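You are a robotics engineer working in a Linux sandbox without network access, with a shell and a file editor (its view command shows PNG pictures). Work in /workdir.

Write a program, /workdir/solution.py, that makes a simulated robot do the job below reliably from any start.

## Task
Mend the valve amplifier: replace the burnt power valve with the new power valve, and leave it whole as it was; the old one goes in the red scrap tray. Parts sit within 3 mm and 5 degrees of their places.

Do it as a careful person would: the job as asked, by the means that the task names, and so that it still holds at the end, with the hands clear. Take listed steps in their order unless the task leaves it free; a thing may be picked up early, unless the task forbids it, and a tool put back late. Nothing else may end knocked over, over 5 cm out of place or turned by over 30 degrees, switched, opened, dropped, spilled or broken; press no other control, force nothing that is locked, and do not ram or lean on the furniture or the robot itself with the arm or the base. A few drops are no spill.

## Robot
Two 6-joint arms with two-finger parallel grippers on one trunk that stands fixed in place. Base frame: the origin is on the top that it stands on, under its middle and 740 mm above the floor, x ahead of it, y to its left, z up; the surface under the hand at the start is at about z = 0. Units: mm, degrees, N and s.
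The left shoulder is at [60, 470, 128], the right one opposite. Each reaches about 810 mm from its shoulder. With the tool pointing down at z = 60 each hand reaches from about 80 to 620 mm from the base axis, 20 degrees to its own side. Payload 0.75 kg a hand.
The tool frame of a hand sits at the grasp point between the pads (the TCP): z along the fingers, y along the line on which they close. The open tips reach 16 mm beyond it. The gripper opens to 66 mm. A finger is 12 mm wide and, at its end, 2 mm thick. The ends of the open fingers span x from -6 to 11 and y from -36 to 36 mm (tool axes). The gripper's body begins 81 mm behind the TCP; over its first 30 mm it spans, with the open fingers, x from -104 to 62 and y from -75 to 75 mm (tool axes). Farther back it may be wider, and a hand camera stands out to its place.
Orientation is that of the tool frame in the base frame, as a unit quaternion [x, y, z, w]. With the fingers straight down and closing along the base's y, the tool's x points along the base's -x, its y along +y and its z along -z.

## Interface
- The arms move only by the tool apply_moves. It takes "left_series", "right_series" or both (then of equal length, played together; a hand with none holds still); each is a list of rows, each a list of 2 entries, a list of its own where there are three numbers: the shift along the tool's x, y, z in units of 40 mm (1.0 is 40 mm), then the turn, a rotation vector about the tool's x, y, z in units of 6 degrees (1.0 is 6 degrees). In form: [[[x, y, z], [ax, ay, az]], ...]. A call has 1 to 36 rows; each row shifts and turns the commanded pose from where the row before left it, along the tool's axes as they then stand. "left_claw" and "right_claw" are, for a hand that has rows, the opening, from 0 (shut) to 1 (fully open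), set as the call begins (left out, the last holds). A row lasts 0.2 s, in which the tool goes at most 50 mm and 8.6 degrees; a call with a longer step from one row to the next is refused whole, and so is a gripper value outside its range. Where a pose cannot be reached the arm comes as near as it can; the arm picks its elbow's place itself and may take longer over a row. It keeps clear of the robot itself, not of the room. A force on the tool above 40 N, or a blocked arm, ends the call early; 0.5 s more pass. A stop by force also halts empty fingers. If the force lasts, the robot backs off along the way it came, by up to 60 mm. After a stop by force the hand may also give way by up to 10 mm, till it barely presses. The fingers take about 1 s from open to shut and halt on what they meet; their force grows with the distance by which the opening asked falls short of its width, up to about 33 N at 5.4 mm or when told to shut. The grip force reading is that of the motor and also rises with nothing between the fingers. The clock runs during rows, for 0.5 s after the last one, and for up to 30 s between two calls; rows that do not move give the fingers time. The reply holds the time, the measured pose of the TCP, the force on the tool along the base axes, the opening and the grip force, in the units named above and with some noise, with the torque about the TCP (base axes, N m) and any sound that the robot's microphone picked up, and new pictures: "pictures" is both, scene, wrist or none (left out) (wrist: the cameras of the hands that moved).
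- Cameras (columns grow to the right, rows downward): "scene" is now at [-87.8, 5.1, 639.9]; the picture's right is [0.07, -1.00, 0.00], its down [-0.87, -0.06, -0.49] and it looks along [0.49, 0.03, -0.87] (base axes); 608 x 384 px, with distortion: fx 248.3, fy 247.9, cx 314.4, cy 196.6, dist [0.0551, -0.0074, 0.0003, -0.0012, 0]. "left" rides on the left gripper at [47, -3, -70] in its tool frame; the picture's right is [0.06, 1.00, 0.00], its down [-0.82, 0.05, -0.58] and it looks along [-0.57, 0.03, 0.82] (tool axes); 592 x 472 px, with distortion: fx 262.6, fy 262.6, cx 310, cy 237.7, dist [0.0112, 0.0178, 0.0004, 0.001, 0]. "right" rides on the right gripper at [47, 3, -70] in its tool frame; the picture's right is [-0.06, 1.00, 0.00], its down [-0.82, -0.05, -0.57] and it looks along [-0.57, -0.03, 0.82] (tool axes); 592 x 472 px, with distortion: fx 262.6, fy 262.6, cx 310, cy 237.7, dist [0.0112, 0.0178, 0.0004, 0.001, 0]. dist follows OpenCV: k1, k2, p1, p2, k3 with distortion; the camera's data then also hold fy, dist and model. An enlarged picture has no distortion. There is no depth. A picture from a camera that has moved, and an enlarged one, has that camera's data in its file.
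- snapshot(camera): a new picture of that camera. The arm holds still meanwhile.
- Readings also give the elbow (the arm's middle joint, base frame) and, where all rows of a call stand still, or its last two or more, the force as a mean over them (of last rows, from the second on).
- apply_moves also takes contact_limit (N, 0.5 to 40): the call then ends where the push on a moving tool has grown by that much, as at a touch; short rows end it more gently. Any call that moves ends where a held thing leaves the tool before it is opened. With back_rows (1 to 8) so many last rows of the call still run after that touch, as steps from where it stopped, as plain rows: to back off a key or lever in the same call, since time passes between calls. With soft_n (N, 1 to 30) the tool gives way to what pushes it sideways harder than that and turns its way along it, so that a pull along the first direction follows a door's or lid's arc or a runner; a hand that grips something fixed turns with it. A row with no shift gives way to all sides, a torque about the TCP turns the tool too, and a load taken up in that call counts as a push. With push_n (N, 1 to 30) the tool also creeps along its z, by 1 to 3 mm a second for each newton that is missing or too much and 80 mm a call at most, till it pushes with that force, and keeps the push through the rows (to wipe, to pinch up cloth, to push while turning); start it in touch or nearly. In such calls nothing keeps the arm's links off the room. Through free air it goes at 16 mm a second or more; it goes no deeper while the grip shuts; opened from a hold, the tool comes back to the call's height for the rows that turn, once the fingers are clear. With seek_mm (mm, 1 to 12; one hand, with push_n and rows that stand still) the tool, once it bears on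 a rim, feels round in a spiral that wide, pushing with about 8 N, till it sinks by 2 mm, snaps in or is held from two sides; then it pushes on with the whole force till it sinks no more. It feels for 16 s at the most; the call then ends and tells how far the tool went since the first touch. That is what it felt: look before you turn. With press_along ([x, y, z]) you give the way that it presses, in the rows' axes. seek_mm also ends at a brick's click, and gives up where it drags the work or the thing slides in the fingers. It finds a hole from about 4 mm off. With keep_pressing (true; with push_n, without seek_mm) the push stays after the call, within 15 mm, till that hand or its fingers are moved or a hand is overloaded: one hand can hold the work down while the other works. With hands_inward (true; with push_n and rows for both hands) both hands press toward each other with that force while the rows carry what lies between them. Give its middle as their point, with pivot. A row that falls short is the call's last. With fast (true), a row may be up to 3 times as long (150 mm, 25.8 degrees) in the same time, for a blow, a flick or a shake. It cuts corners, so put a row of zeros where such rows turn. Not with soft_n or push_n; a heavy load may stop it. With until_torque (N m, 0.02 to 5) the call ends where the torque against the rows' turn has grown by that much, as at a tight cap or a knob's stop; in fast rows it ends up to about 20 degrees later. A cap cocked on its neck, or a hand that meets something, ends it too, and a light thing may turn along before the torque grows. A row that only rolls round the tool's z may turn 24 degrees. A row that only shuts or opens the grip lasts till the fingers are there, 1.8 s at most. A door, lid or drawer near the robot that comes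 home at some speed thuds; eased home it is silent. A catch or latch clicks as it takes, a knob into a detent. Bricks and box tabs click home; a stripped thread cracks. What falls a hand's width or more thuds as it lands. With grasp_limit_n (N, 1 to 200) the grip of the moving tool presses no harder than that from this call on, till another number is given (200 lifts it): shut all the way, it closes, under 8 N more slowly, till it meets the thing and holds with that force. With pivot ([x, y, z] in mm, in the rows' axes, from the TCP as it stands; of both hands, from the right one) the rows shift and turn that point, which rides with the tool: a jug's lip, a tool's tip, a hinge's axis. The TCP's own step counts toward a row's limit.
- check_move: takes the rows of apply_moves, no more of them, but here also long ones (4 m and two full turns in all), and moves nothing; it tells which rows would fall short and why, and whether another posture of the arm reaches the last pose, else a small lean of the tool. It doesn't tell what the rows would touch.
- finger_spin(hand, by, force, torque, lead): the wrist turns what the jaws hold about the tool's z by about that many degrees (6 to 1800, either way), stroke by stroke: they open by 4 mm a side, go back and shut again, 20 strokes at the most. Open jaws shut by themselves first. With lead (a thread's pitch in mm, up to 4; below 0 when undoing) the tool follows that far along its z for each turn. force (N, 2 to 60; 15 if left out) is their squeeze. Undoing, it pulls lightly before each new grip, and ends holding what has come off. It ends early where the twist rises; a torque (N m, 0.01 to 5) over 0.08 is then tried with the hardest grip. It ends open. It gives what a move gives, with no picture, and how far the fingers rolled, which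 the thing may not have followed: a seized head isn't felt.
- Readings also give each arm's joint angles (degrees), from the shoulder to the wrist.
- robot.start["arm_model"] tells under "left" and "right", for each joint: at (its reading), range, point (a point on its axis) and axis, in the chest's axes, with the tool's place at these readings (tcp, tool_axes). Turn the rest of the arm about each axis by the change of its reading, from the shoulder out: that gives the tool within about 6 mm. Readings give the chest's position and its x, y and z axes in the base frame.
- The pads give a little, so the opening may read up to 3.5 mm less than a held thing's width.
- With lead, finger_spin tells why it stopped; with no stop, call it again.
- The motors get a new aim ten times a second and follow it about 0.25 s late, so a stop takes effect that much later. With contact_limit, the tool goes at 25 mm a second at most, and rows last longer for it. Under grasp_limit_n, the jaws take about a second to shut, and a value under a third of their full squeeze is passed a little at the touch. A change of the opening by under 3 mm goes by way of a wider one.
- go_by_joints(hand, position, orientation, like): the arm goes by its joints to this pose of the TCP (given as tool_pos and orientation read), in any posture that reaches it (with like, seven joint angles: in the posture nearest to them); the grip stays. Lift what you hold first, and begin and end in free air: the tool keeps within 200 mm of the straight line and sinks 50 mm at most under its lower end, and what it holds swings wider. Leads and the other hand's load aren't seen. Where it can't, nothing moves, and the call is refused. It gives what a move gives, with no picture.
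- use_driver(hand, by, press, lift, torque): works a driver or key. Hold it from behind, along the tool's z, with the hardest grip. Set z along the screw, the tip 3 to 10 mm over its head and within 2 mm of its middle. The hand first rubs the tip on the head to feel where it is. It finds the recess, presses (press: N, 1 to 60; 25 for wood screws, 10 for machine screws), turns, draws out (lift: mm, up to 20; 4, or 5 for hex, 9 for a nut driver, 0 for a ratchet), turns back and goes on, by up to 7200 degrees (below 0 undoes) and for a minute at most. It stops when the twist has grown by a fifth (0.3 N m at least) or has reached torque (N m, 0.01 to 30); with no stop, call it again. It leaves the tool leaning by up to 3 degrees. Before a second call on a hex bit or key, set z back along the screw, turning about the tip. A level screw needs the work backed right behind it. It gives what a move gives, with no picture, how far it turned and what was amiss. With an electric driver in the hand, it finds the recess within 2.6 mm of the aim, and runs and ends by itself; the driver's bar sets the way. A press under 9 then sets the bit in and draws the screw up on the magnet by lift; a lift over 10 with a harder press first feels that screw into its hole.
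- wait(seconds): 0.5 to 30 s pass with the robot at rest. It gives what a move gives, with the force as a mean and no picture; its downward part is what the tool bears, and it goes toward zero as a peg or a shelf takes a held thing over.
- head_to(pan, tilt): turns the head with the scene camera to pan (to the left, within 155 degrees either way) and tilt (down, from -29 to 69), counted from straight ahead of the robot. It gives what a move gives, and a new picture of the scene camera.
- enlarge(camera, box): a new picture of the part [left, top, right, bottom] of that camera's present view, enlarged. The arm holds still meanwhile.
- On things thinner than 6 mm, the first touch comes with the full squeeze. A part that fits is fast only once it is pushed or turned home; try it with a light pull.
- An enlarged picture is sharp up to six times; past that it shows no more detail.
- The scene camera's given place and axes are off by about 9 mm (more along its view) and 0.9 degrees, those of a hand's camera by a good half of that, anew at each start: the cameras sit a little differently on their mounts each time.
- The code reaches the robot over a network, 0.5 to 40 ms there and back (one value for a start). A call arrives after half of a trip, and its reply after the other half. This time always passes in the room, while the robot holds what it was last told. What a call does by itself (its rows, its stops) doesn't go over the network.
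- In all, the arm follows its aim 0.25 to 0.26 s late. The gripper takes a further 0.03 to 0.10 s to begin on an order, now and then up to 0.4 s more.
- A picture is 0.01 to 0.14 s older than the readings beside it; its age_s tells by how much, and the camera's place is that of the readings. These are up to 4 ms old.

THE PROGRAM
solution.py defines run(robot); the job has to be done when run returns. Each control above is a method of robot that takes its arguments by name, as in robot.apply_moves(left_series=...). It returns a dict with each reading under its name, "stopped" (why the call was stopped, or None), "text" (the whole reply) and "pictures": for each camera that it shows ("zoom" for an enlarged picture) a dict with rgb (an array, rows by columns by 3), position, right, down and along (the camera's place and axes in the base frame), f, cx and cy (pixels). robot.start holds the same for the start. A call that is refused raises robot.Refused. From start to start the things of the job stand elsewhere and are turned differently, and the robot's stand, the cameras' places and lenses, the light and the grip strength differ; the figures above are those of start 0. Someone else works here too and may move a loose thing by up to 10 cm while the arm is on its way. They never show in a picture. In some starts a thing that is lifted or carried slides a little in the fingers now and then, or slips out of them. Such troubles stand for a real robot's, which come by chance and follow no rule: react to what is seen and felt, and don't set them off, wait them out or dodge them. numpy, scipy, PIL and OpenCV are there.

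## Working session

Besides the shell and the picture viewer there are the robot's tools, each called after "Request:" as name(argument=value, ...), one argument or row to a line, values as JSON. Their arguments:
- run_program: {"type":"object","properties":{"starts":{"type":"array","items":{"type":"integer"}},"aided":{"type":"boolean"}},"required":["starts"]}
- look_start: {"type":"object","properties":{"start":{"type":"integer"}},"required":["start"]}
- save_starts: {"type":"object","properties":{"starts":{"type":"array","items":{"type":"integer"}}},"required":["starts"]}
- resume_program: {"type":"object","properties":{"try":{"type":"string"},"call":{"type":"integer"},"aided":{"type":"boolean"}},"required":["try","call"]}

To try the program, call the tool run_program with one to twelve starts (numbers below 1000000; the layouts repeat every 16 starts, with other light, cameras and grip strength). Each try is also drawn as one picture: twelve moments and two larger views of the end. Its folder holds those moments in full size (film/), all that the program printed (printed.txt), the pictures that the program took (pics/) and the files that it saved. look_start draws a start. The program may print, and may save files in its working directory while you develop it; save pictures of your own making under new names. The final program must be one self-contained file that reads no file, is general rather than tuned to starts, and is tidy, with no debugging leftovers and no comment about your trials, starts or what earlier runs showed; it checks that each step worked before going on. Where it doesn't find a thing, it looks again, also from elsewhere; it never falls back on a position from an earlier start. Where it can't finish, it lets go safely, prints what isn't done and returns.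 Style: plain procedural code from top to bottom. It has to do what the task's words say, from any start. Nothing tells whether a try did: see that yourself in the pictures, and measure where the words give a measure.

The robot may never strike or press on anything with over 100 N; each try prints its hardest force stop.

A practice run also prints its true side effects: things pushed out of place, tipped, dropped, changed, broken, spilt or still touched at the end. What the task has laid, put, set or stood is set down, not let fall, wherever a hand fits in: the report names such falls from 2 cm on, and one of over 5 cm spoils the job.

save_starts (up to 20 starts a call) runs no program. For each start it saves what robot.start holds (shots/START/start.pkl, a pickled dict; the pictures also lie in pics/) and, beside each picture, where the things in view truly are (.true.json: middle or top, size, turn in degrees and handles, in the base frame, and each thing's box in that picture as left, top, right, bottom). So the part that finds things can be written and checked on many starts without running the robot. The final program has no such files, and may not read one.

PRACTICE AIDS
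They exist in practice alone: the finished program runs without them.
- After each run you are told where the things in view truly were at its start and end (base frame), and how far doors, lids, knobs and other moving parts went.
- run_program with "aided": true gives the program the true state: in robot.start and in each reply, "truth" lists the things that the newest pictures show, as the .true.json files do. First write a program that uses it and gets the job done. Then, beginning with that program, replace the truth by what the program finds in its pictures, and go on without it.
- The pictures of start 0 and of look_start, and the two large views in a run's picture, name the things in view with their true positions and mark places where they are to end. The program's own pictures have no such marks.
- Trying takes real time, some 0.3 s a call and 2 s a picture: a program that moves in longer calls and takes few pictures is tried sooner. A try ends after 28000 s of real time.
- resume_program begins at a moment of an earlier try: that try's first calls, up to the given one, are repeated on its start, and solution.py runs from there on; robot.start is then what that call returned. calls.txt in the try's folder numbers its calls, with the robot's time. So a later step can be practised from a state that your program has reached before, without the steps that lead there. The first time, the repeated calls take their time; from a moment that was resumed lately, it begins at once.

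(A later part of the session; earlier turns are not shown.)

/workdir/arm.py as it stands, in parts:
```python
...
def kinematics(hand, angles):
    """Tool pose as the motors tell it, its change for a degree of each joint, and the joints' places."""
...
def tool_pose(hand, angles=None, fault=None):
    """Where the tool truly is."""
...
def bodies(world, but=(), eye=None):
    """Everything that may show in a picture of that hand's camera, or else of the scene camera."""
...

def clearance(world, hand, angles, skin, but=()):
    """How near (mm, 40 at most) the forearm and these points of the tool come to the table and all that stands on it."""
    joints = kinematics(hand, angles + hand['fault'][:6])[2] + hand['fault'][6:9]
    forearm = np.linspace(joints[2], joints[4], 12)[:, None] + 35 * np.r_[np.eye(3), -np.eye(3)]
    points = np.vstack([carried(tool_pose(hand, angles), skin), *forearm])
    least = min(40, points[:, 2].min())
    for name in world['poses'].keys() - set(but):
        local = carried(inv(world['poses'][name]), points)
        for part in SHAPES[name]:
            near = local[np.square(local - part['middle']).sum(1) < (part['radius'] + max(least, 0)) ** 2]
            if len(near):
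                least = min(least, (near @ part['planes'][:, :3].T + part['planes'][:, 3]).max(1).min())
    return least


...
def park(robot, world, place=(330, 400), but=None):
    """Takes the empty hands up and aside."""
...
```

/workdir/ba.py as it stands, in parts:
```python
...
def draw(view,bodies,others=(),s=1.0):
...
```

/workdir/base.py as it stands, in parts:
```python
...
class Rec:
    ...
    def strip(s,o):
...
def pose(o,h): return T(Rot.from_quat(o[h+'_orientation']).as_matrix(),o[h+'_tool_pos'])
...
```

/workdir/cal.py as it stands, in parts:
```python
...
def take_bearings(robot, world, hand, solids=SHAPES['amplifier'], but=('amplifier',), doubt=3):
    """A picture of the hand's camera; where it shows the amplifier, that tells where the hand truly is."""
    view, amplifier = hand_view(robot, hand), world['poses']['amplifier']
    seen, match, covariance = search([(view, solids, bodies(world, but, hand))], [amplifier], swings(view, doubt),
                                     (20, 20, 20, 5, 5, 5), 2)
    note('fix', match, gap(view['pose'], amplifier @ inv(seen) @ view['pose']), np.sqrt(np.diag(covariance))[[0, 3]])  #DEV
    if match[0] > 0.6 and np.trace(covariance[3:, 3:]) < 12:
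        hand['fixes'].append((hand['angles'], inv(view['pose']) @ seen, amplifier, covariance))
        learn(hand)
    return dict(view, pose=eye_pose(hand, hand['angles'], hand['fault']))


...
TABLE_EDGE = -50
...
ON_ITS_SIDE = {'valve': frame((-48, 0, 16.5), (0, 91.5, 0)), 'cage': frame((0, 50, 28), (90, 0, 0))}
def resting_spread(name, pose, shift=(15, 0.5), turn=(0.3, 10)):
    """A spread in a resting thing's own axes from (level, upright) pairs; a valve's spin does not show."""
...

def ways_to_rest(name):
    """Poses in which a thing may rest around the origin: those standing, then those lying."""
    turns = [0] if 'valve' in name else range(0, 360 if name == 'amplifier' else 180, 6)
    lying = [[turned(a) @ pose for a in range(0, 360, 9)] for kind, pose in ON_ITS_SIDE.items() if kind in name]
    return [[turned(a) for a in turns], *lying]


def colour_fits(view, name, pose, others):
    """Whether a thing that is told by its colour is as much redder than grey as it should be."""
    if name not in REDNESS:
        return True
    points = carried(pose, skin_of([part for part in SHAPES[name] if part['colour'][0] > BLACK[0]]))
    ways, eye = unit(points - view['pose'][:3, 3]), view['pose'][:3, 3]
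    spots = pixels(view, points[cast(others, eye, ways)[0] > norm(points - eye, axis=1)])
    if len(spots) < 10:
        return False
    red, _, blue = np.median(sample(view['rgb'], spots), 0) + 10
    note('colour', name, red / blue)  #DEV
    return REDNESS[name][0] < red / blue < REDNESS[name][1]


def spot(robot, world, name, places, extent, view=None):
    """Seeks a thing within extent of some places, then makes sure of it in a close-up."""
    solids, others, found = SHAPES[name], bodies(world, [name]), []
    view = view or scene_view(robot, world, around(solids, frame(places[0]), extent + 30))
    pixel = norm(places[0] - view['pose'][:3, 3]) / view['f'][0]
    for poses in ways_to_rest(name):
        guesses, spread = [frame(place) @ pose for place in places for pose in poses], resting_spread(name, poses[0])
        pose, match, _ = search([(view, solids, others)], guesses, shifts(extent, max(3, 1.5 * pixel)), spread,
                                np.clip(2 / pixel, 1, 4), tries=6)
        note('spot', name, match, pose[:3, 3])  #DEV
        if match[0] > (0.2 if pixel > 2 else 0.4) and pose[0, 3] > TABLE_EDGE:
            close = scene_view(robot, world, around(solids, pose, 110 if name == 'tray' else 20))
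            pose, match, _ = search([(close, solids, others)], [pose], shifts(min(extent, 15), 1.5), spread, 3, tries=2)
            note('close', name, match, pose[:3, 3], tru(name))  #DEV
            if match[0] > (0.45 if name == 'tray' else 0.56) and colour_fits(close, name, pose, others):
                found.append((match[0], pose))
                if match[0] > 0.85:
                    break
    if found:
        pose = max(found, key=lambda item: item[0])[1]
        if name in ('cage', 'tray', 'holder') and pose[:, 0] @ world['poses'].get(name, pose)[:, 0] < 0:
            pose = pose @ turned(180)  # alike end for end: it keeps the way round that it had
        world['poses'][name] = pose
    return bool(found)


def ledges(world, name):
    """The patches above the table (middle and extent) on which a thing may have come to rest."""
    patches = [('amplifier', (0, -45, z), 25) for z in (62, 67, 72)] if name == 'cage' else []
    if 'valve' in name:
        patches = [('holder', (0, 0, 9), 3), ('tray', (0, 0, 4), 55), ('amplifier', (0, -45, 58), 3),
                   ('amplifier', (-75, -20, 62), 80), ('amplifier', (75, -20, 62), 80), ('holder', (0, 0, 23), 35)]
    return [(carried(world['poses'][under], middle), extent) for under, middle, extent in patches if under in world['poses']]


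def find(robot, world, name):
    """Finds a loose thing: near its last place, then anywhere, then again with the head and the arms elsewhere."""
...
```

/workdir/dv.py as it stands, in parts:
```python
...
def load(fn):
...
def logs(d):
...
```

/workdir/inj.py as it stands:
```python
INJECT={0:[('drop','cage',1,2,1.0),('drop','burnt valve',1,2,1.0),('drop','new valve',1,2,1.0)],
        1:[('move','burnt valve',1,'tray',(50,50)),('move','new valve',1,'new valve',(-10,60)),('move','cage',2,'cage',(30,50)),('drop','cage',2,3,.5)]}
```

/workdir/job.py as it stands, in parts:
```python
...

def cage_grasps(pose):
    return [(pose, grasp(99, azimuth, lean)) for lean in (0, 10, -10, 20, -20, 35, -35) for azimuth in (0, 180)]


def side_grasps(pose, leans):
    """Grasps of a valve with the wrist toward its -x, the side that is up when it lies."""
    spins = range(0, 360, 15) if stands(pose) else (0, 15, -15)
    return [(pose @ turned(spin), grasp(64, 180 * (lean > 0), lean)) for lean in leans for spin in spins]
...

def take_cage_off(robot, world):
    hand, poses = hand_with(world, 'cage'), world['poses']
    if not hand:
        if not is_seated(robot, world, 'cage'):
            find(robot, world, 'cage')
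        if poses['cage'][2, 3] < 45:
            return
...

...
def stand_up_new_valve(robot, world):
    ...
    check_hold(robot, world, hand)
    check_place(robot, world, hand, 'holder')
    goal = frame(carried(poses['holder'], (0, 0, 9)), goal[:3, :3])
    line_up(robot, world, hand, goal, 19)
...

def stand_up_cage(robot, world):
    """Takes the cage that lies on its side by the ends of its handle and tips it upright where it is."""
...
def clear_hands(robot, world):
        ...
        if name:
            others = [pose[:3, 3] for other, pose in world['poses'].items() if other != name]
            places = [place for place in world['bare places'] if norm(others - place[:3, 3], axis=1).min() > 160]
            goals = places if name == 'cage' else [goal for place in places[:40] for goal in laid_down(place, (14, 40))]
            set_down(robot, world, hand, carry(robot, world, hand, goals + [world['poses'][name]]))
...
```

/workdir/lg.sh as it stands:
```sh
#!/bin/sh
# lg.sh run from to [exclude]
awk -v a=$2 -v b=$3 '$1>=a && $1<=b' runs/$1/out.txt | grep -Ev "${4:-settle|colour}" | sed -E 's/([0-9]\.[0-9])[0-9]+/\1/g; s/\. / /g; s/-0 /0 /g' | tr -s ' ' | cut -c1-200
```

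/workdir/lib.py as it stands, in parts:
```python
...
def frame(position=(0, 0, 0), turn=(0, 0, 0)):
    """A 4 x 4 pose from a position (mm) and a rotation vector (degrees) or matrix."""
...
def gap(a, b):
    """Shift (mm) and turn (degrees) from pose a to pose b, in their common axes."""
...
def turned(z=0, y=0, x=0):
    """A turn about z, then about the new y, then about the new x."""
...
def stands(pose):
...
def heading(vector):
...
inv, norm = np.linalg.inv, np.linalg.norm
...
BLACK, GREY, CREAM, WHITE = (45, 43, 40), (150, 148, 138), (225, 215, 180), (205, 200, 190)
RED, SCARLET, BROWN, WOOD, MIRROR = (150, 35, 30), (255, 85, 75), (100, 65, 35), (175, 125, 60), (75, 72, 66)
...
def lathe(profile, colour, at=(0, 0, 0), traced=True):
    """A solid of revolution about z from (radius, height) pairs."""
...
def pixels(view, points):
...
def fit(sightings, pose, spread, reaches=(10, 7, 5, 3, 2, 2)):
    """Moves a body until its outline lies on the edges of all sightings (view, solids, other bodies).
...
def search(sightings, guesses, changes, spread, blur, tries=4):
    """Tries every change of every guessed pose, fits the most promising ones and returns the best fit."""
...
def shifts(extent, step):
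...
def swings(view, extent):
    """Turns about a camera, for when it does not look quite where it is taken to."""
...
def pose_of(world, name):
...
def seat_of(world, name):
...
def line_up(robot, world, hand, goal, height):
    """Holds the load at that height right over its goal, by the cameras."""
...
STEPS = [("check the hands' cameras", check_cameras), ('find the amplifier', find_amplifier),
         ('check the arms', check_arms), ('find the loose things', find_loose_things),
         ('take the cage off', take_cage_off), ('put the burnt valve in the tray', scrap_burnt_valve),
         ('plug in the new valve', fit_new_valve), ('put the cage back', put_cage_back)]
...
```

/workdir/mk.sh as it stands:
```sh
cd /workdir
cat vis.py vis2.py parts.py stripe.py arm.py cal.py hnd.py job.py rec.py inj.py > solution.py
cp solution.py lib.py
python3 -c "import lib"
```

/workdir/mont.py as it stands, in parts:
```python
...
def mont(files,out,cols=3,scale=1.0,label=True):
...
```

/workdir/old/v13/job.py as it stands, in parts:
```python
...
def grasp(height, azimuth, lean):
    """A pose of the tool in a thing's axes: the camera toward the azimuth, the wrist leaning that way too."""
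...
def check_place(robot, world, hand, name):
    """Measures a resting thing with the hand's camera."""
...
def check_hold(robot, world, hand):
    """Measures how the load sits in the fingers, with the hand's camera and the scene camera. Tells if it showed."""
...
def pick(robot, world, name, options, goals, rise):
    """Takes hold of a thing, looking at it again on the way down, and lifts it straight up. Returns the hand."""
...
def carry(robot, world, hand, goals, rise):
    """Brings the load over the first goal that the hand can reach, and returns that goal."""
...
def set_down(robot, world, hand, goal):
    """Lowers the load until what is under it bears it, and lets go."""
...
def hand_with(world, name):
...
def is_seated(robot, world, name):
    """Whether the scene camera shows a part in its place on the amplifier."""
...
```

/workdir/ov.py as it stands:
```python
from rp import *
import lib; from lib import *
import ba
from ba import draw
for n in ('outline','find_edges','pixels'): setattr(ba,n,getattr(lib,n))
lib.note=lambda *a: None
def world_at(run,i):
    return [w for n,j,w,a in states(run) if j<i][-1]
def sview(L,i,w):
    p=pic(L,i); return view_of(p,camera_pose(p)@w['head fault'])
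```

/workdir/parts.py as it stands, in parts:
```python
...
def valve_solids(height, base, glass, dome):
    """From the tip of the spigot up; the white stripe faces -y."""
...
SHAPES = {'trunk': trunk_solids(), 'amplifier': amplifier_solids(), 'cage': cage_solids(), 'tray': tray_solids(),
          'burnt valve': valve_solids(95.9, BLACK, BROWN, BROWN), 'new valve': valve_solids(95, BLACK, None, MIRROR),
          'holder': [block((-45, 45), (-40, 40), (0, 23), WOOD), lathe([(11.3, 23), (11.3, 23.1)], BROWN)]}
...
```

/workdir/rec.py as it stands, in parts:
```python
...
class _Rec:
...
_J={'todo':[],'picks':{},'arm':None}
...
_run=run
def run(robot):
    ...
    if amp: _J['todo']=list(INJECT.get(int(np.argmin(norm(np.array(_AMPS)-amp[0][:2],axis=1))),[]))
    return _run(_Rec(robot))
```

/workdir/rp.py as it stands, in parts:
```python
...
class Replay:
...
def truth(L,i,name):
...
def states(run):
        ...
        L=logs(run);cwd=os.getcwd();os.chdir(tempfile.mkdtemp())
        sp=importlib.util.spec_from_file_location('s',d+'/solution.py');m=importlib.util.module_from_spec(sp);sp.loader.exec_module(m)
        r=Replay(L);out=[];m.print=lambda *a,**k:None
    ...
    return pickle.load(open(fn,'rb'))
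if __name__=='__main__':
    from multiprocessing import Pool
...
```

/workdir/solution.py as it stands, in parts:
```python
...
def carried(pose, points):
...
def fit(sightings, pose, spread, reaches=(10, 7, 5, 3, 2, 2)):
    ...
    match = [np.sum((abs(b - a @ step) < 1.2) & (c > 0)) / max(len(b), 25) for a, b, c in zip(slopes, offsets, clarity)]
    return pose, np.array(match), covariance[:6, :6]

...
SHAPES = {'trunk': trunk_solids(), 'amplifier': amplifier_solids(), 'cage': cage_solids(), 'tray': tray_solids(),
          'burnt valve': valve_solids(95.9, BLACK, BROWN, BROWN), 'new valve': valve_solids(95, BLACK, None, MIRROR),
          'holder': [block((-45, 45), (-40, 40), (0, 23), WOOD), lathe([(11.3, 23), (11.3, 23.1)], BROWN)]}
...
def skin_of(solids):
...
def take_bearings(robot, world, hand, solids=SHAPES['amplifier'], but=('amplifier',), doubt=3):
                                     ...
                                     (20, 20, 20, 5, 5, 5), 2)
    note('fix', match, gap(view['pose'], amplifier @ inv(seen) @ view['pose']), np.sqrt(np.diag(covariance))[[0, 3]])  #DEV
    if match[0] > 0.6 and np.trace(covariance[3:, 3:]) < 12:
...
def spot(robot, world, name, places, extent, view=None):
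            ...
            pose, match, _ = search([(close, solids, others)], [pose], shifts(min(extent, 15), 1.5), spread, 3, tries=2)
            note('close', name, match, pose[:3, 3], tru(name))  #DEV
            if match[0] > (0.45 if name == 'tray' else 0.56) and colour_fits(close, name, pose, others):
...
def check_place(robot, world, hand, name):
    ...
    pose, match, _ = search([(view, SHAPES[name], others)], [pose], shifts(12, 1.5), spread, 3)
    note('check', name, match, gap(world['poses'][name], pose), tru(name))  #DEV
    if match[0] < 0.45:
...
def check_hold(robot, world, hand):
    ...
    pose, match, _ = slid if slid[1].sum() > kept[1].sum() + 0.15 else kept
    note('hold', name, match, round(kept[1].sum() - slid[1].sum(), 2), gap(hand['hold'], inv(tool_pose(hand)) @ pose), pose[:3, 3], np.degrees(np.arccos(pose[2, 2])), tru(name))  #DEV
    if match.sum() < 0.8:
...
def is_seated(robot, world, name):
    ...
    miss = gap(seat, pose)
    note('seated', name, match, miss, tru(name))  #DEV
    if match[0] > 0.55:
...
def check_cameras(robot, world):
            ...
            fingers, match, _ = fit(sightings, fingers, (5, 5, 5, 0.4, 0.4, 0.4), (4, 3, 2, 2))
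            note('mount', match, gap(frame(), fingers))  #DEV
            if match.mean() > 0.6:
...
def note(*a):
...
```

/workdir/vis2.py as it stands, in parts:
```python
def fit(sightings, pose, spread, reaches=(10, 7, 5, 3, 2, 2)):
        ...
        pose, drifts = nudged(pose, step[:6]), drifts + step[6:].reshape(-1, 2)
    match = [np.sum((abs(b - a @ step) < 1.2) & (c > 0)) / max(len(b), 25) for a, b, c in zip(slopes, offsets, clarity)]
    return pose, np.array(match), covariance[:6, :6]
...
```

View /workdir/v/m.png

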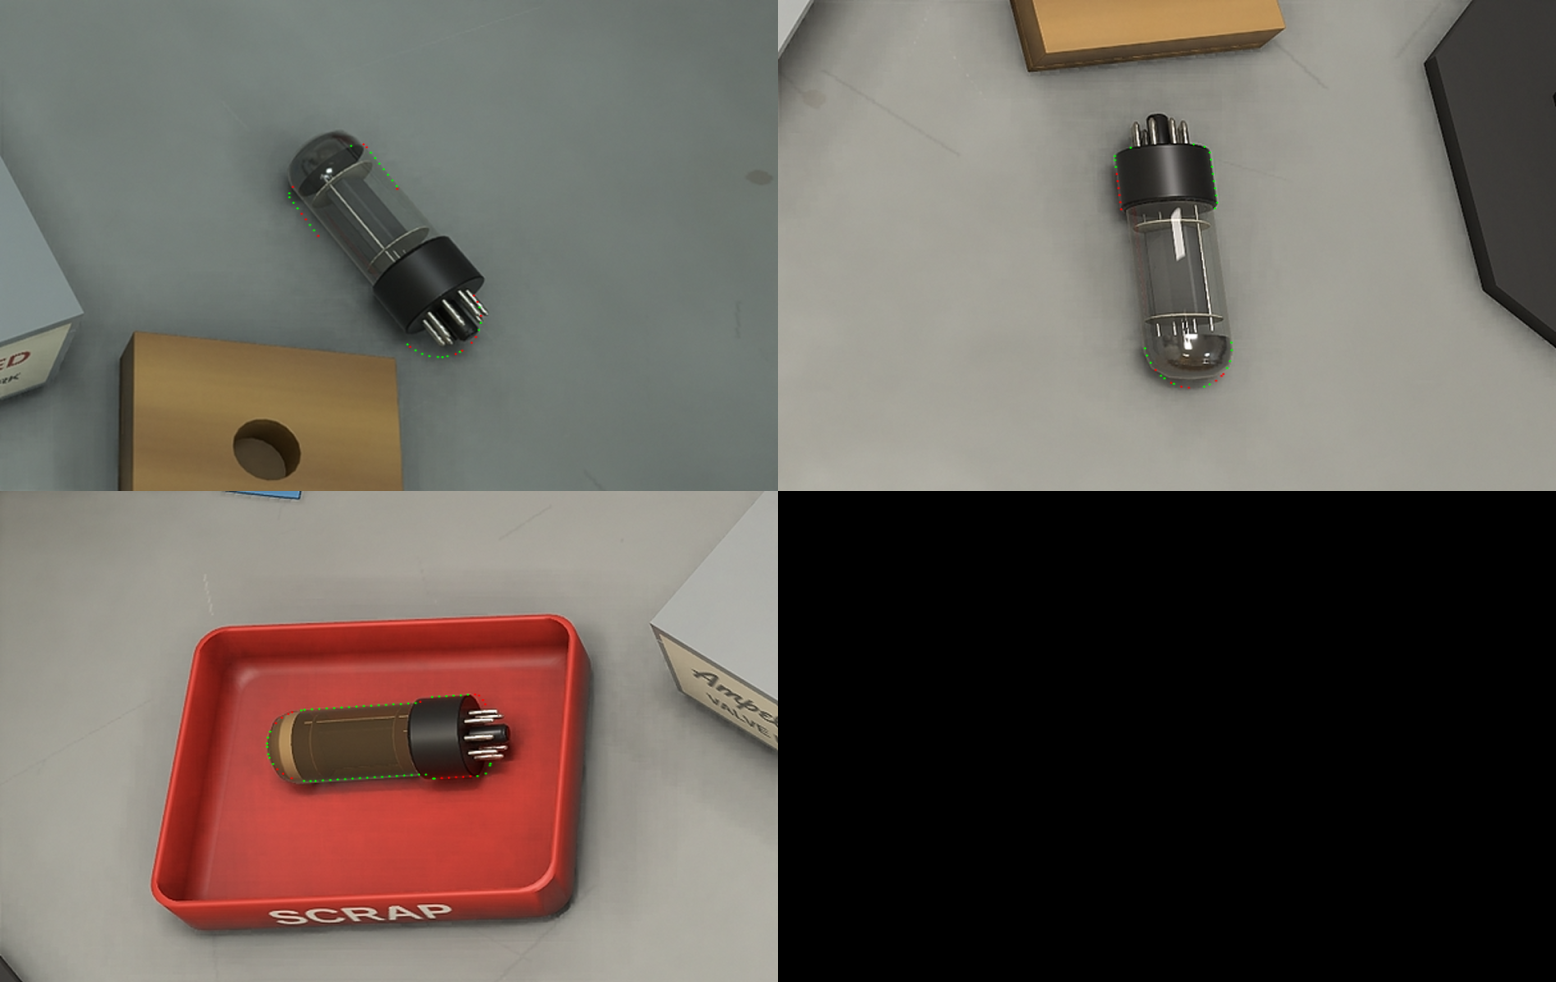

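```bash
cd /workdir && cat > t13.py <<'E'
from rp import *
import re
def one(run):
    d=os.path.abspath('runs/'+run); L=logs(run); src=open(d+'/solution.py').read()
    src=src.replace("    return pose, np.array(match), covariance[:6, :6]","    W[pose.tobytes()]=[[np.sum((abs(b - a @ step) < 1.2) * np.minimum(1,c/k)) / max(len(b), 25) for k in (1e-9,.5,.8)] for a, b, c in zip(slopes, offsets, clarity)]\n    return pose, np.array(match), covariance[:6, :6]")
    src=src.replace("note('close', name,","OUT.append(('close',name,W[pose.tobytes()],carried(pose,skin_of(solids).mean(0)),pose[2,2],robot.n)); note('close', name,")
    src=src.replace("note('check', name,","OUT.append(('check',name,W[pose.tobytes()],carried(pose,skin_of(SHAPES[name]).mean(0)),pose[2,2],robot.n)); note('check', name,")
    src=src.replace("note('hold', name,","OUT.append(('hold',name,W[pose.tobytes()],carried(pose,skin_of(SHAPES[name]).mean(0)),pose[2,2],robot.n)); note('hold', name,")
    src=src.replace("note('seated', name,","OUT.append(('seated',name,W[pose.tobytes()],carried(pose,skin_of(SHAPES[name]).mean(0)),pose[2,2],robot.n)); note('seated', name,")
    src=src.replace("note('fix', match,","OUT.append(('fix','amplifier',W[seen.tobytes()],carried(seen,(0,0,60)),1,robot.n)); note('fix', match,")
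    src=src.replace("note('mount', match,","OUT.append(('mount','amplifier',W[fingers.tobytes()],None,1,robot.n)); note('mount', match,")
    os.chdir(tempfile.mkdtemp()); g={'W':{},'OUT':[],'print':lambda *a,**k:None}; exec(src,g)
    try: g['_run'](Replay(L))
    except Done as e: pass
    os.chdir('/workdir')
    return [(run,k,n,w,p,z,i,truth(L,i,n)) for k,n,w,p,z,i in g['OUT']]
if __name__=='__main__':
    from multiprocessing import Pool
    R=sum(Pool(2).map(one,[os.path.basename(d) for d in glob.glob('runs/014*')],1),[])
    pickle.dump(R,open('v/t13.pkl','wb'))
E
timeout 575 python3 t13.py; ls -la v/t13.pkl
```

```text
ls: cannot access 'v/t13.pkl': No such file or directory
```

```bash
cd /workdir && (OMP_NUM_THREADS=1 OPENBLAS_NUM_THREADS=1 nohup python3 t13.py > v/t13.out 2>&1 &) ; grep -h "=====" runs/014_start21/out.txt runs/014_start32/out.txt | cut -c1-70; tail -3 runs/014_start21/calls.txt | cut -c1-100; sh lg.sh 014_start33 176 200 'settle|fix|colour|spot' | head -20; sh lg.sh 014_start32 59 125 'settle|fix|colour|spot|travel|check|tray' | cut -c1-170 | head -40
```

```text
0 ===== check the hands' cameras 0.5
10 ===== find the amplifier 1.33
12 ===== check the arms 5.37
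27 ===== find the loose things 9.76
43 ===== take the cage off 35.73
66 ===== put the burnt valve in the tray 39.62
102 ===== plug in the new valve 50.48
143 ===== put the cage back 55.82
0 ===== check the hands' cameras 0.5
10 ===== find the amplifier 1.33
12 ===== check the arms 5.42
41 ===== find the loose things 12.67
49 ===== take the cage off 30.98
87 ===== put the burnt valve in the tray 36.98
144 ===== plug in the new valve 50.02
174 383.2 s apply_moves
175 389.3 s apply_moves
176 389.4 s enlarge
176 width 11.9 ('T', [396, 217, 56], -11, 0)
178 INJECTED DROP
179 ! apply_moves left the tool []
179 TROUBLE the cage slipped out of the fingers
183 travel left [330 400 290.] [ 12 -15 94 3 101 14.] [2 0 0] [-1.1 -2.4 1.7]
184 [('T', [520, 296, 29], -74, 90), ('T', [128, 249, 19], -40, 92), ('T', [194, -45, 98], -71, 0), ('T', [129, 244, 15], -100, 0), ('T', [169, -290, 12], -62, 0)]
185 amp again [0.9] [-0.1 -0.1 0.0 -0.0 0.0 -0.0]
187 close cage [0.5] [240.0 4.3 28 ] ('T', [520, 296, 29], -74, 90)
187 TROUBLE no hand can reach the cage
191 [('T', [520, 296, 29], -74, 90), ('T', [128, 249, 19], -40, 92), ('T', [194, -45, 98], -71, 0), ('T', [129, 244, 15], -100, 0), ('T', [169, -290, 12], -62, 0)]
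192 amp again [0.9] [-0.1 -0.1 0.0 -0.0 0.0 -0.0]
194 close cage [0.7] [209.4 93.3 28 ] ('T', [520, 296, 29], -74, 90)
194 TROUBLE no hand can reach the cage
198 travel right [ 330 -400 290.] [ 17 -15 95 -1 100 17.] [0 0 0] [-1.0 -0.7 2.4 ]
199 [('T', [520, 296, 29], -74, 90), ('T', [128, 249, 19], -40, 92), ('T', [194, -45, 98], -71, 0), ('T', [129, 244, 15], -100, 0), ('T', [169, -290, 12], -62, 0)]
200 amp again [0.9] [-0.1 -0.1 0.0 -0.0 0.0 -0.0]
59 width 11.9 ('T', [195, 9, 118], -70, 0)
60 ! apply_moves None ['heard: pop']
60 INJECTED DROP
61 ! apply_moves left the tool []
61 TROUBLE the cage slipped out of the fingers
65 [('T', [195, 9, 119], -70, 0), ('T', [195, 9, 98], -70, 0), ('T', [211, -300, 46], 166, 0), ('T', [210, 296, 15], -90, 0), ('T', [178, -212, 12], -97, 0)]
66 amp again [0.9] [-0.1 -0.0 0.0 -0.0 0.0 0.0]
67 seated cage [0.9] [-0.0 0.0 1 -0.0 -0.0 0.0] ('T', [195, 9, 119], -70, 0)
67 choose left 12 [1]
76 width 11.3 ('T', [195, 9, 119], -70, 0)
81 hold cage [1 0.9] -0.0 [-0.6 0.5 -0.0 -0.5 -0.1 0.1] [410.2 211.4 39.2] 0.4 ('T', [430, 225, 95], -54, 0)
82 lower 10 [-1.0 0.1 7.8 0.2 0.2 0.0] -3.2
83 lower -4 [ 1.0 -1.7 0.2 -0.2 -0.4 0.0] 6.2
91 seated burnt valve [0.9] [-0.4 -0.0 1.3 0.0 -0.2 0 ] ('T', [195, 9, 98], -70, 0)
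91 choose left 12 [0]
104 width 27.0 ('T', [195, 9, 98], -70, 0)
105 ! apply_moves None ['heard: pop']
105 INJECTED DROP
106 ! apply_moves left the tool []
106 TROUBLE the burnt valve slipped out of the fingers
111 [('T', [430, 223, 56], -54, 0), ('T', [195, 9, 99], -70, 0), ('T', [211, -300, 46], 166, 0), ('T', [210, 296, 15], -90, 0), ('T', [178, -212, 12], -97, 0)]
112 amp again [0.8] [-0.1 -0.0 0 -0.0 0.0 0.0]
115 seated burnt valve [0.9] [-0.2 -0.2 1.1 0.0 0 0 ] ('T', [195, 9, 99], -70, 0)
115 choose left 12 [0]
```

```bash
cd /workdir && cat > ed.py <<'E'
def sub(fn,a,b):
    s=open(fn).read(); assert s.count(a)==1,(fn,s.count(a),a[:60]); open(fn,'w').write(s.replace(a,b))
def fun(fn,name,new):
    import re
    s=open(fn).read(); m=re.search(r'^def %s\(.*?(?=^\n\n(def |# ---|[A-Z_]+ = )|\Z)'%name,s,re.S|re.M); assert m,name
    open(fn,'w').write(s[:m.start()]+(new.strip('\n')+'\n' if new else '')+s[m.end()+(0 if new else 2):])
E
python3 - <<'E'
from ed import *
fun('arm.py','clearance','''
def nearness(world, points, but):
    """How near (mm, 40 at most) points come to the table and what stands on it; below 0 they are inside."""
    least = min(40, points[:, 2].min())
    for name in world['poses'].keys() - set(but):
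        local = carried(inv(world['poses'][name]), points)
        for part in SHAPES[name]:
            near = local[np.square(local - part['middle']).sum(1) < (part['radius'] + max(least, 0)) ** 2]
            if len(near):
                least = min(least, (near @ part['planes'][:, :3].T + part['planes'][:, 3]).max(1).min())
    return least


def clearance(world, hand, angles, skin, but=()):
    """How near the forearm and these points of the tool come to anything."""
    joints = kinematics(hand, angles + hand['fault'][:6])[2] + hand['fault'][6:9]
    forearm = np.linspace(joints[2], joints[4], 12)[:, None] + 35 * np.r_[np.eye(3), -np.eye(3)]
    return nearness(world, np.vstack([carried(tool_pose(hand, angles), skin), *forearm]), but)
''')
sub('cal.py',"""    seen, match, covariance = search([(view, solids, bodies(world, but, hand))], [amplifier], swings(view, doubt),
""","""    guesses = [amplifier] if hand['fixes'] else shifts(22, 22) @ amplifier
    seen, match, covariance = search([(view, solids, bodies(world, but, hand))], guesses, swings(view, doubt),
""")
fun('cal.py','ways_to_rest','''
def ways_to_rest(world, name, height):
    """The kinds of poses in which a thing may rest around the origin, each with its spread."""
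    if name == 'cage' and height > 45:
        along, middle = heading(world['poses']['amplifier'][:, 0]), frame((0, 0, 47))
        askew = [middle @ turned(along + a, 0, tilt) @ inv(middle) for a in (-8, 0, 8) for tilt in range(-112, 113, 8)]
        return [(askew, (15, 15, 15, 8, 8, 8))]
    turns = [0] if 'valve' in name else range(0, 360 if name == 'amplifier' else 180, 6)
    lying = [[turned(a) @ pose for a in range(0, 360, 9)] for kind, pose in ON_ITS_SIDE.items() if kind in name]
    return [(poses, resting_spread(name, poses[0])) for poses in [[turned(a) for a in turns], *lying]]
''')
sub('cal.py',"""    for poses in ways_to_rest(name):
        guesses, spread = [frame(place) @ pose for place in places for pose in poses], resting_spread(name, poses[0])
""","""    for poses, spread in ways_to_rest(world, name, places[0][2]):
        guesses = [frame(place) @ pose for place in places for pose in poses]
""")
sub('cal.py',"and pose[0, 3] > TABLE_EDGE:","and has_room(world, name, pose):")
sub('cal.py',"and colour_fits(close, name, pose, others):","and colour_fits(close, name, pose, others) and has_room(world, name, pose):")
sub('cal.py',"def colour_fits(",'''def has_room(world, name, pose):
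    """Whether a thing could be there: over the table, and inside neither the amplifier nor the robot."""
    loose = world['poses'].keys() - {'amplifier', 'trunk'}
    return pose[0, 3] > TABLE_EDGE and nearness(world, carried(pose, skin_of(SHAPES[name])), [name, *loose]) > -14


def colour_fits(''')
sub('cal.py',"[('amplifier', (0, -45, z), 25) for z in (62, 67, 72)]","[('amplifier', (0, -30, z), 70) for z in (68, 92, 116, 140)]")
fun('job.py','cage_grasps','''
def cage_grasps(pose):
    """Grasps of the cage's handle: across it, or by its ends when the cage lies on its side."""
    if stands(pose):
        return [(pose, grasp(99, azimuth, lean)) for lean in (0, 10, -10, 20, -20, 35, -35) for azimuth in (0, 180)]
    return [(pose, grasp(104, 90 * np.sign(pose[2, 1] * lean), lean)) for lean in (50, -50, 35, -35, 65, -65, 76, -76)]
''')
fun('job.py','stand_up_cage','')
fun('job.py','take_cage_off','''
def free_places(world, name):
    """The bare places near which nothing else has been put since."""
    others = np.array([pose[:3, 3] for other, pose in world['poses'].items() if other != name])
    return [place for place in world['bare places'] if norm(others - place[:3, 3], axis=1).min() > 160]


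def stand_cage_aside(robot, world):
    """Stands the cage on bare table, however it rests now."""
    places = [place @ turned(turn) for place in free_places(world, 'cage') for turn in (0, 180)]
    hand = hand_with(world, 'cage') or pick(robot, world, 'cage', cage_grasps(world['poses']['cage']), places)
    place = carry(robot, world, hand, places)
    check_hold(robot, world, hand)
    set_down(robot, world, hand, place)
    park(robot, world)
    find(robot, world, 'cage')
    if not stands(world['poses']['cage']) or world['poses']['cage'][2, 3] > 45:
        raise RuntimeError('the cage does not stand on the table')


def take_cage_off(robot, world):
    if not hand_with(world, 'cage') and not is_seated(robot, world, 'cage'):
        find(robot, world, 'cage')
    stand_cage_aside(robot, world)
''')
sub('job.py',"            stand_up_cage(robot, world)","            stand_cage_aside(robot, world)")
sub('job.py',"""            others = [pose[:3, 3] for other, pose in world['poses'].items() if other != name]
            places = [place for place in world['bare places'] if norm(others - place[:3, 3], axis=1).min() > 160]
""","""            places = free_places(world, name)
""")
sub('job.py',"""    check_place(robot, world, hand, 'holder')
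""","""    line_up(robot, world, hand, goal, 25)
    check_place(robot, world, hand, 'holder')
""")
E
sh mk.sh; cat v/t13.out; ls v/t13.pkl
```

```text
ls: cannot access 'v/t13.pkl': No such file or directory
```

```bash
cd /workdir; grep -c "def has_room\|def stand_cage_aside\|def nearness\|def free_places" solution.py; pgrep -fa t13.py; cat v/t13.out; for i in $(seq 55); do [ -f v/t13.pkl ] && break; pgrep -f "python3 t13.py" >/dev/null || break; sleep 10; done; ls -la v/t13.pkl
```

```text
4
```

```bash
cd /workdir && for i in $(seq 56); do [ -f v/t13.pkl ] && break; kill -0 4529 || break; sleep 10; done; ls -la v/t13.pkl; ps -o pid,time,stat -p 4556,4557; cat v/t13.out
```

```text
-rw-r--r-- 1 agent agent 135318 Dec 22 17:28 v/t13.pkl
  PID     TIME STAT
```

```bash
cd /workdir && cat > t14.py <<'E'
from rp import *
R=pickle.load(open('v/t13.pkl','rb'))
import collections
G=collections.defaultdict(list)
for run,k,n,w,p,z,i,t in R:
    ok = k in('fix','mount') or (np.linalg.norm((p-t[0])[:2])<36 and abs(p[2]-t[0][2])<14 and (z>.7)==(t[2]<45))
    if k=='fix': ok=w[0][0]>.6
    G[(k,n,'up' if z>.7 else 'ly',ok)].append(np.mean(w,0))
for k in sorted(G):
    a=np.array(G[k]); a=a[np.argsort(a[:,1])]; a=a[:4] if k[3] else a[::-1][:6]
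    print(*k,len(G[k]),' '.join('%d/%d/%d'%tuple(100*x) for x in a))
E
python3 t14.py
```

```text
check burnt valve up True 16 84/84/83 84/84/84 85/85/85 88/88/88
check cage up True 33 91/90/90 92/91/91 93/92/91 94/94/92
check holder up False 4 16/15/10 12/11/7 12/11/7 0/0/0
check holder up True 5 0/0/0 0/0/0 0/0/0 4/3/1
check new valve ly True 4 77/76/74 76/76/76 79/77/76 79/78/77
check new valve up True 16 63/62/62 68/68/66 73/72/71 80/78/74
close burnt valve ly False 114 64/64/64 68/63/59 64/62/61 65/62/58 68/62/57 65/62/60
close burnt valve ly True 6 57/53/47 73/70/60 75/74/70 80/78/77
close burnt valve up False 96 95/92/87 95/92/86 93/90/84 93/90/84 93/90/84 93/90/84
close burnt valve up True 17 25/23/20 27/25/21 33/32/30 41/41/38
close cage ly False 1 81/80/61
close cage up False 3 48/44/40 37/34/32 38/34/30
close cage up True 7 39/37/34 42/38/35 42/39/36 99/99/99
close holder up True 17 95/89/80 100/93/75 100/96/85 100/98/86
close new valve ly False 6 60/50/36 40/40/40 38/38/38 42/32/27 30/25/23 22/21/19
close new valve ly True 4 53/53/53 56/56/56 63/62/57 68/68/63
close new valve up False 5 47/46/44 41/39/37 46/39/34 19/15/11 19/13/10
close new valve up True 12 95/95/93 96/95/93 96/95/93 97/97/97
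close tray up True 38 79/78/74 84/81/77 87/83/78 88/84/80
fix amplifier up False 67 52/51/51 50/49/47 45/44/42 44/43/41 40/40/40 36/36/36
fix amplifier up True 105 66/64/60 72/70/66 76/76/76 76/76/75
hold burnt valve ly True 6 72/71/71 79/79/77 81/80/78 84/84/81
hold cage up True 17 94/94/94 95/95/95 95/95/95 96/96/95
hold new valve up True 18 33/33/33 35/35/34 37/37/36 40/39/39
mount amplifier up True 16 87/87/86 87/87/87 91/91/91 91/91/91
seated burnt valve up True 13 49/47/44 53/52/49 54/53/47 54/54/50
seated cage up True 14 35/32/28 97/97/97 97/97/97 98/97/97
seated new valve up True 4 89/88/88 94/93/93 96/95/95 96/96/94
```

```bash
cd /workdir && cat > t12.py <<'E'
from ov import *
ims=[]
for run,i,name,at,yaw in (('014_start32',170,'new valve',(196.8,-302.5,16.4),27),('014_start30',93,'new valve',(91,-252.8,16.4),175)):
    L=logs(run); w=world_at(run,i); v=sview(L,i,w); o=bodies(w,[name])
    p0=frame(at)@turned(yaw,91.5)
    pose,m,_=fit([(v,SHAPES[name],o)],p0,resting_spread(name,p0)); print(m,pose[:3,3])
    p2,m,_=fit([(v,SHAPES[name],o)],p0,(20,20,20,5,5,.01)); print(m,gap(p0,p2))
    im=draw(v,[(SHAPES[name],pose)],o,3.5); c=(pixels(v,carried(pose,(0,0,48)))*3.5).astype(int)
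    ims.append(im[c[1]-340:c[1]+340,c[0]-280:c[0]+280])
mont(ims,'v/m.png',2,1)
E
python3 t12.py
```

```text
[0.56] [ 196.85 -302.52   16.39]
[0.88] [ 4.07 -3.49 -7.02 -0.61  1.24  0.48]
[0.61] [  91.   -252.95   16.4 ]
[0.68] [-0.82  0.8   2.28  0.02  0.56  1.3 ]
```

View /workdir/v/m.png

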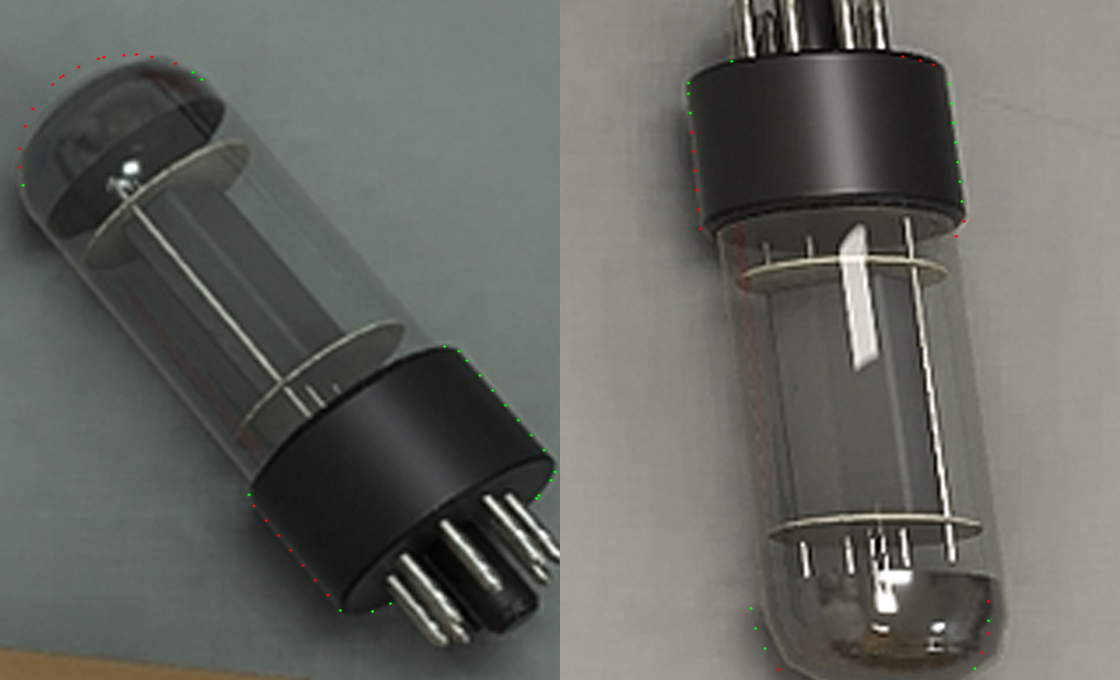

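```bash
cd /workdir && cat > t15.py <<'E'
from ov import *
import re
num=lambda s:[float(x) for x in re.findall(r'-?\d+\.?\d*(?:e-?\d+)?',s)]
def one(run):
    name='new valve'; obs=[]; L=logs(run)
    if not os.path.exists(f'runs/{run}/states.log') and not os.path.exists(f'runs/{run}/states.pkl'): return obs
    S=states(run)
    for k,(n,i,w,a) in enumerate(S):
        w['poses'].setdefault('trunk',frame())
        try:
            if n=='check_place' and a[1]==name:
                v=take_bearings(Replay(L,i),w,a[0]); p=w['poses'][name]
                obs.append(('check '+'ls'[int(stands(p))],run,i,[(v,bodies(w,[name],a[0]))],p,resting_spread(name,p,(6,2),(.5,4))))
            if n=='check_hold' and a[0]['load']==name:
                v=take_bearings(Replay(L,i),w,a[0]); p=pose_of(w,name); far=sview(L,i+2,w); far['play']=0.5+norm(gap(p,seat_of(w,name))[:2])/30
                obs.append(('hold '+'ls'[int(far['play']<2)],run,i,[(far,bodies(w,[name])),(v,bodies(w,[name],a[0]))],p,(3,3,3,3,3,.01)))
            if n=='is_seated' and a[0]==name:
                j=next(j for j in range(i+1,len(L)) if L[j][0]=='enlarge'); p=seat_of(w,name); w2=S[k+1][2]; w2['poses'].setdefault('trunk',frame())
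                obs.append(('seated',run,i,[(sview(L,j,w),bodies(w2,[name]))],p,resting_spread(name,p,(1,6),(2,3))))
            if n=='find' and a[0]==name and k+1<len(S):
                w2=S[k+1][2]; w2['poses'].setdefault('trunk',frame()); p=w2['poses'][name]
                js=[int(l.split()[0]) for l in open(f'runs/{run}/out.txt') if 'close new' in l and i<int(l.split()[0])<=S[k+1][1] and norm(np.array(num(l)[2:5])-p[:3,3])<.1]
                obs.append(('close '+'ls'[int(stands(p))],run,js[0],[(sview(L,js[0],w),bodies(w2,[name]))],p,resting_spread(name,p)))
        except (Done,KeyError,IndexError,StopIteration): pass
    for o in obs:
        for v,_ in o[3]: v['rgb']=v['rgb'].astype(np.uint8)
    return obs
if __name__=='__main__':
    from multiprocessing import Pool
    runs=[os.path.basename(d) for p in ('runs/014*','runs/013*','runs/01[01]*start14') for d in glob.glob(p)]
    O=sum(Pool(2).map(one,runs,1),[]); pickle.dump(O,open('v/t15.pkl','wb'))
    import collections; print(collections.Counter(o[0] for o in O))
E
cat > t16.py <<'E'
from ov import *
import collections
O=pickle.load(open('v/t15.pkl','rb'))
def mk(core,r,top,bot):
    zs=bot+(top-bot)*np.sin(np.radians([0,15,30,45,60,75,88])); cap=[(r*np.sqrt(1-((z-80.5)/(top-80.5))**2),z) for z in zs]
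    s=SHAPES['new valve']; return [s[0],lathe([(core,34.2),(core,bot if core>13 else 76)],None),lathe(cap,MIRROR),s[3]]
def ev(par):
    S=mk(*par); G=collections.defaultdict(list); P=[]
    for kind,run,i,vs,p,sp in O:
        q,m,_=fit([(dict(v,rgb=v['rgb'].astype(np.float32)),S,o) for v,o in vs],p,sp)
        P.append(q)
        for k,x in enumerate(m): G[kind+str(k)].append(x)
    print(par,' '.join('%s %d/%d'%(k,100*np.median(G[k]),100*np.percentile(G[k],10)) for k in sorted(G)),flush=True); return P
if __name__=='__main__':
    from multiprocessing import Pool
    R=Pool(2).map(ev,eval(sys.argv[1]),1)
    h=[k for k,o in enumerate(O) if o[0]=='hold s']
    for r in R[1:]:
        d=np.array([gap(R[0][k],r[k]) for k in h]); print(np.median(d,0),np.percentile(abs(d),90,axis=0))
E
export OMP_NUM_THREADS=1 OPENBLAS_NUM_THREADS=1; time python3 t15.py && time python3 t16.py "[(14,14,95,80.5),(14,14,94.4,80.5),(9,14,94.4,83.5),(9,14,94.4,82),(9,13.6,94.4,83),(9,14,94.4,84.5)]"
```

```text
Counter({'check s': 49, 'hold s': 31, 'close s': 30, 'seated': 14, 'hold l': 13, 'check l': 8, 'close l': 5})
(14, 14, 94.4, 80.5) check l0 80/74 check s0 92/70 close l0 70/62 close s0 97/88 hold l0 82/0 hold l1 74/70 hold s0 89/74 hold s1 78/69 seated0 93/91
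(14, 14, 95, 80.5) check l0 78/76 check s0 92/65 close l0 64/60 close s0 97/87 hold l0 75/0 hold l1 74/60 hold s0 89/75 hold s1 79/67 seated0 94/90
(9, 14, 94.4, 83.5) check l0 63/61 check s0 89/71 close l0 59/52 close s0 85/71 hold l0 83/0 hold l1 64/61 hold s0 86/75 hold s1 76/68 seated0 83/78
(9, 14, 94.4, 82) check l0 66/54 check s0 92/72 close l0 60/58 close s0 87/76 hold l0 68/0 hold l1 61/57 hold s0 87/74 hold s1 76/68 seated0 87/83
(9, 13.6, 94.4, 83) check l0 65/62 check s0 82/66 close l0 61/61 close s0 78/69 hold l0 77/0 hold l1 62/60 hold s0 87/68 hold s1 74/65 seated0 84/81
(9, 14, 94.4, 84.5) check l0 64/62 check s0 83/72 close l0 61/61 close s0 84/79 hold l0 77/0 hold l1 65/60 hold s0 87/72 hold s1 75/65 seated0 86/81
[-0.07 -0.04  0.07 -0.13  0.14  0.  ] [0.21 0.16 0.22 0.44 0.47 0.  ]
[-0.07 -0.03  0.   -0.09  0.16  0.  ] [0.34 0.26 0.24 0.73 1.   0.01]
[-0.07 -0.01  0.   -0.05  0.14  0.  ] [0.3  0.22 0.27 0.64 0.8  0.01]
[-0.15 -0.07  0.05 -0.2   0.27  0.  ] [0.31 0.19 0.31 0.51 0.73 0.01]
[-0.05 -0.02  0.04 -0.03  0.14  0.  ] [0.3  0.17 0.31 0.36 0.73 0.01]
real	0m15.943s
user	0m25.110s
sys	0m1.444s

real	0m15.787s
user	0m29.590s
sys	0m0.180s
```

```bash
cd /workdir && python3 - <<'E'
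from ed import *
sub('parts.py',"valve_solids(95, BLACK, None, MIRROR)","valve_solids(94.4, BLACK, None, MIRROR)")
sub('vis2.py',"    match = [np.sum((abs(b - a @ step) < 1.2) & (c > 0)) / max(len(b), 25) for a, b, c in zip(slopes, offsets, clarity)]",
"    match = [(abs(b - a @ step) < 1.2) @ np.minimum(c / 0.6, 1) / max(len(b), 25)\n             for a, b, c in zip(slopes, offsets, clarity)]")
sub('cal.py',"(0.45 if name == 'tray' else 0.56)","(0.45 if name == 'tray' else 0.52)")
sub('rec.py',"    return _run(_Rec(robot))","    if ('skip',) in _J['todo']: del STEPS[5:7]\n    if ('stop',) in _J['todo']: del STEPS[6:]\n    return _run(_Rec(robot))")
open('inj.py','w').write("""INJECT={0:[('drop','cage',1,3,.15),('skip',)],
 1:[('drop','cage',2,3,.3),('skip',)],
 3:[('drop','burnt valve',1,3,.2),('stop',)],
 4:[('drop','new valve',1,3,.9)],
 5:[('drop','new valve',1,2,1.)],
 6:[('drop','cage',2,3,.9),('skip',)]}
""")
E
sh mk.sh
```

```text
(no output)
```

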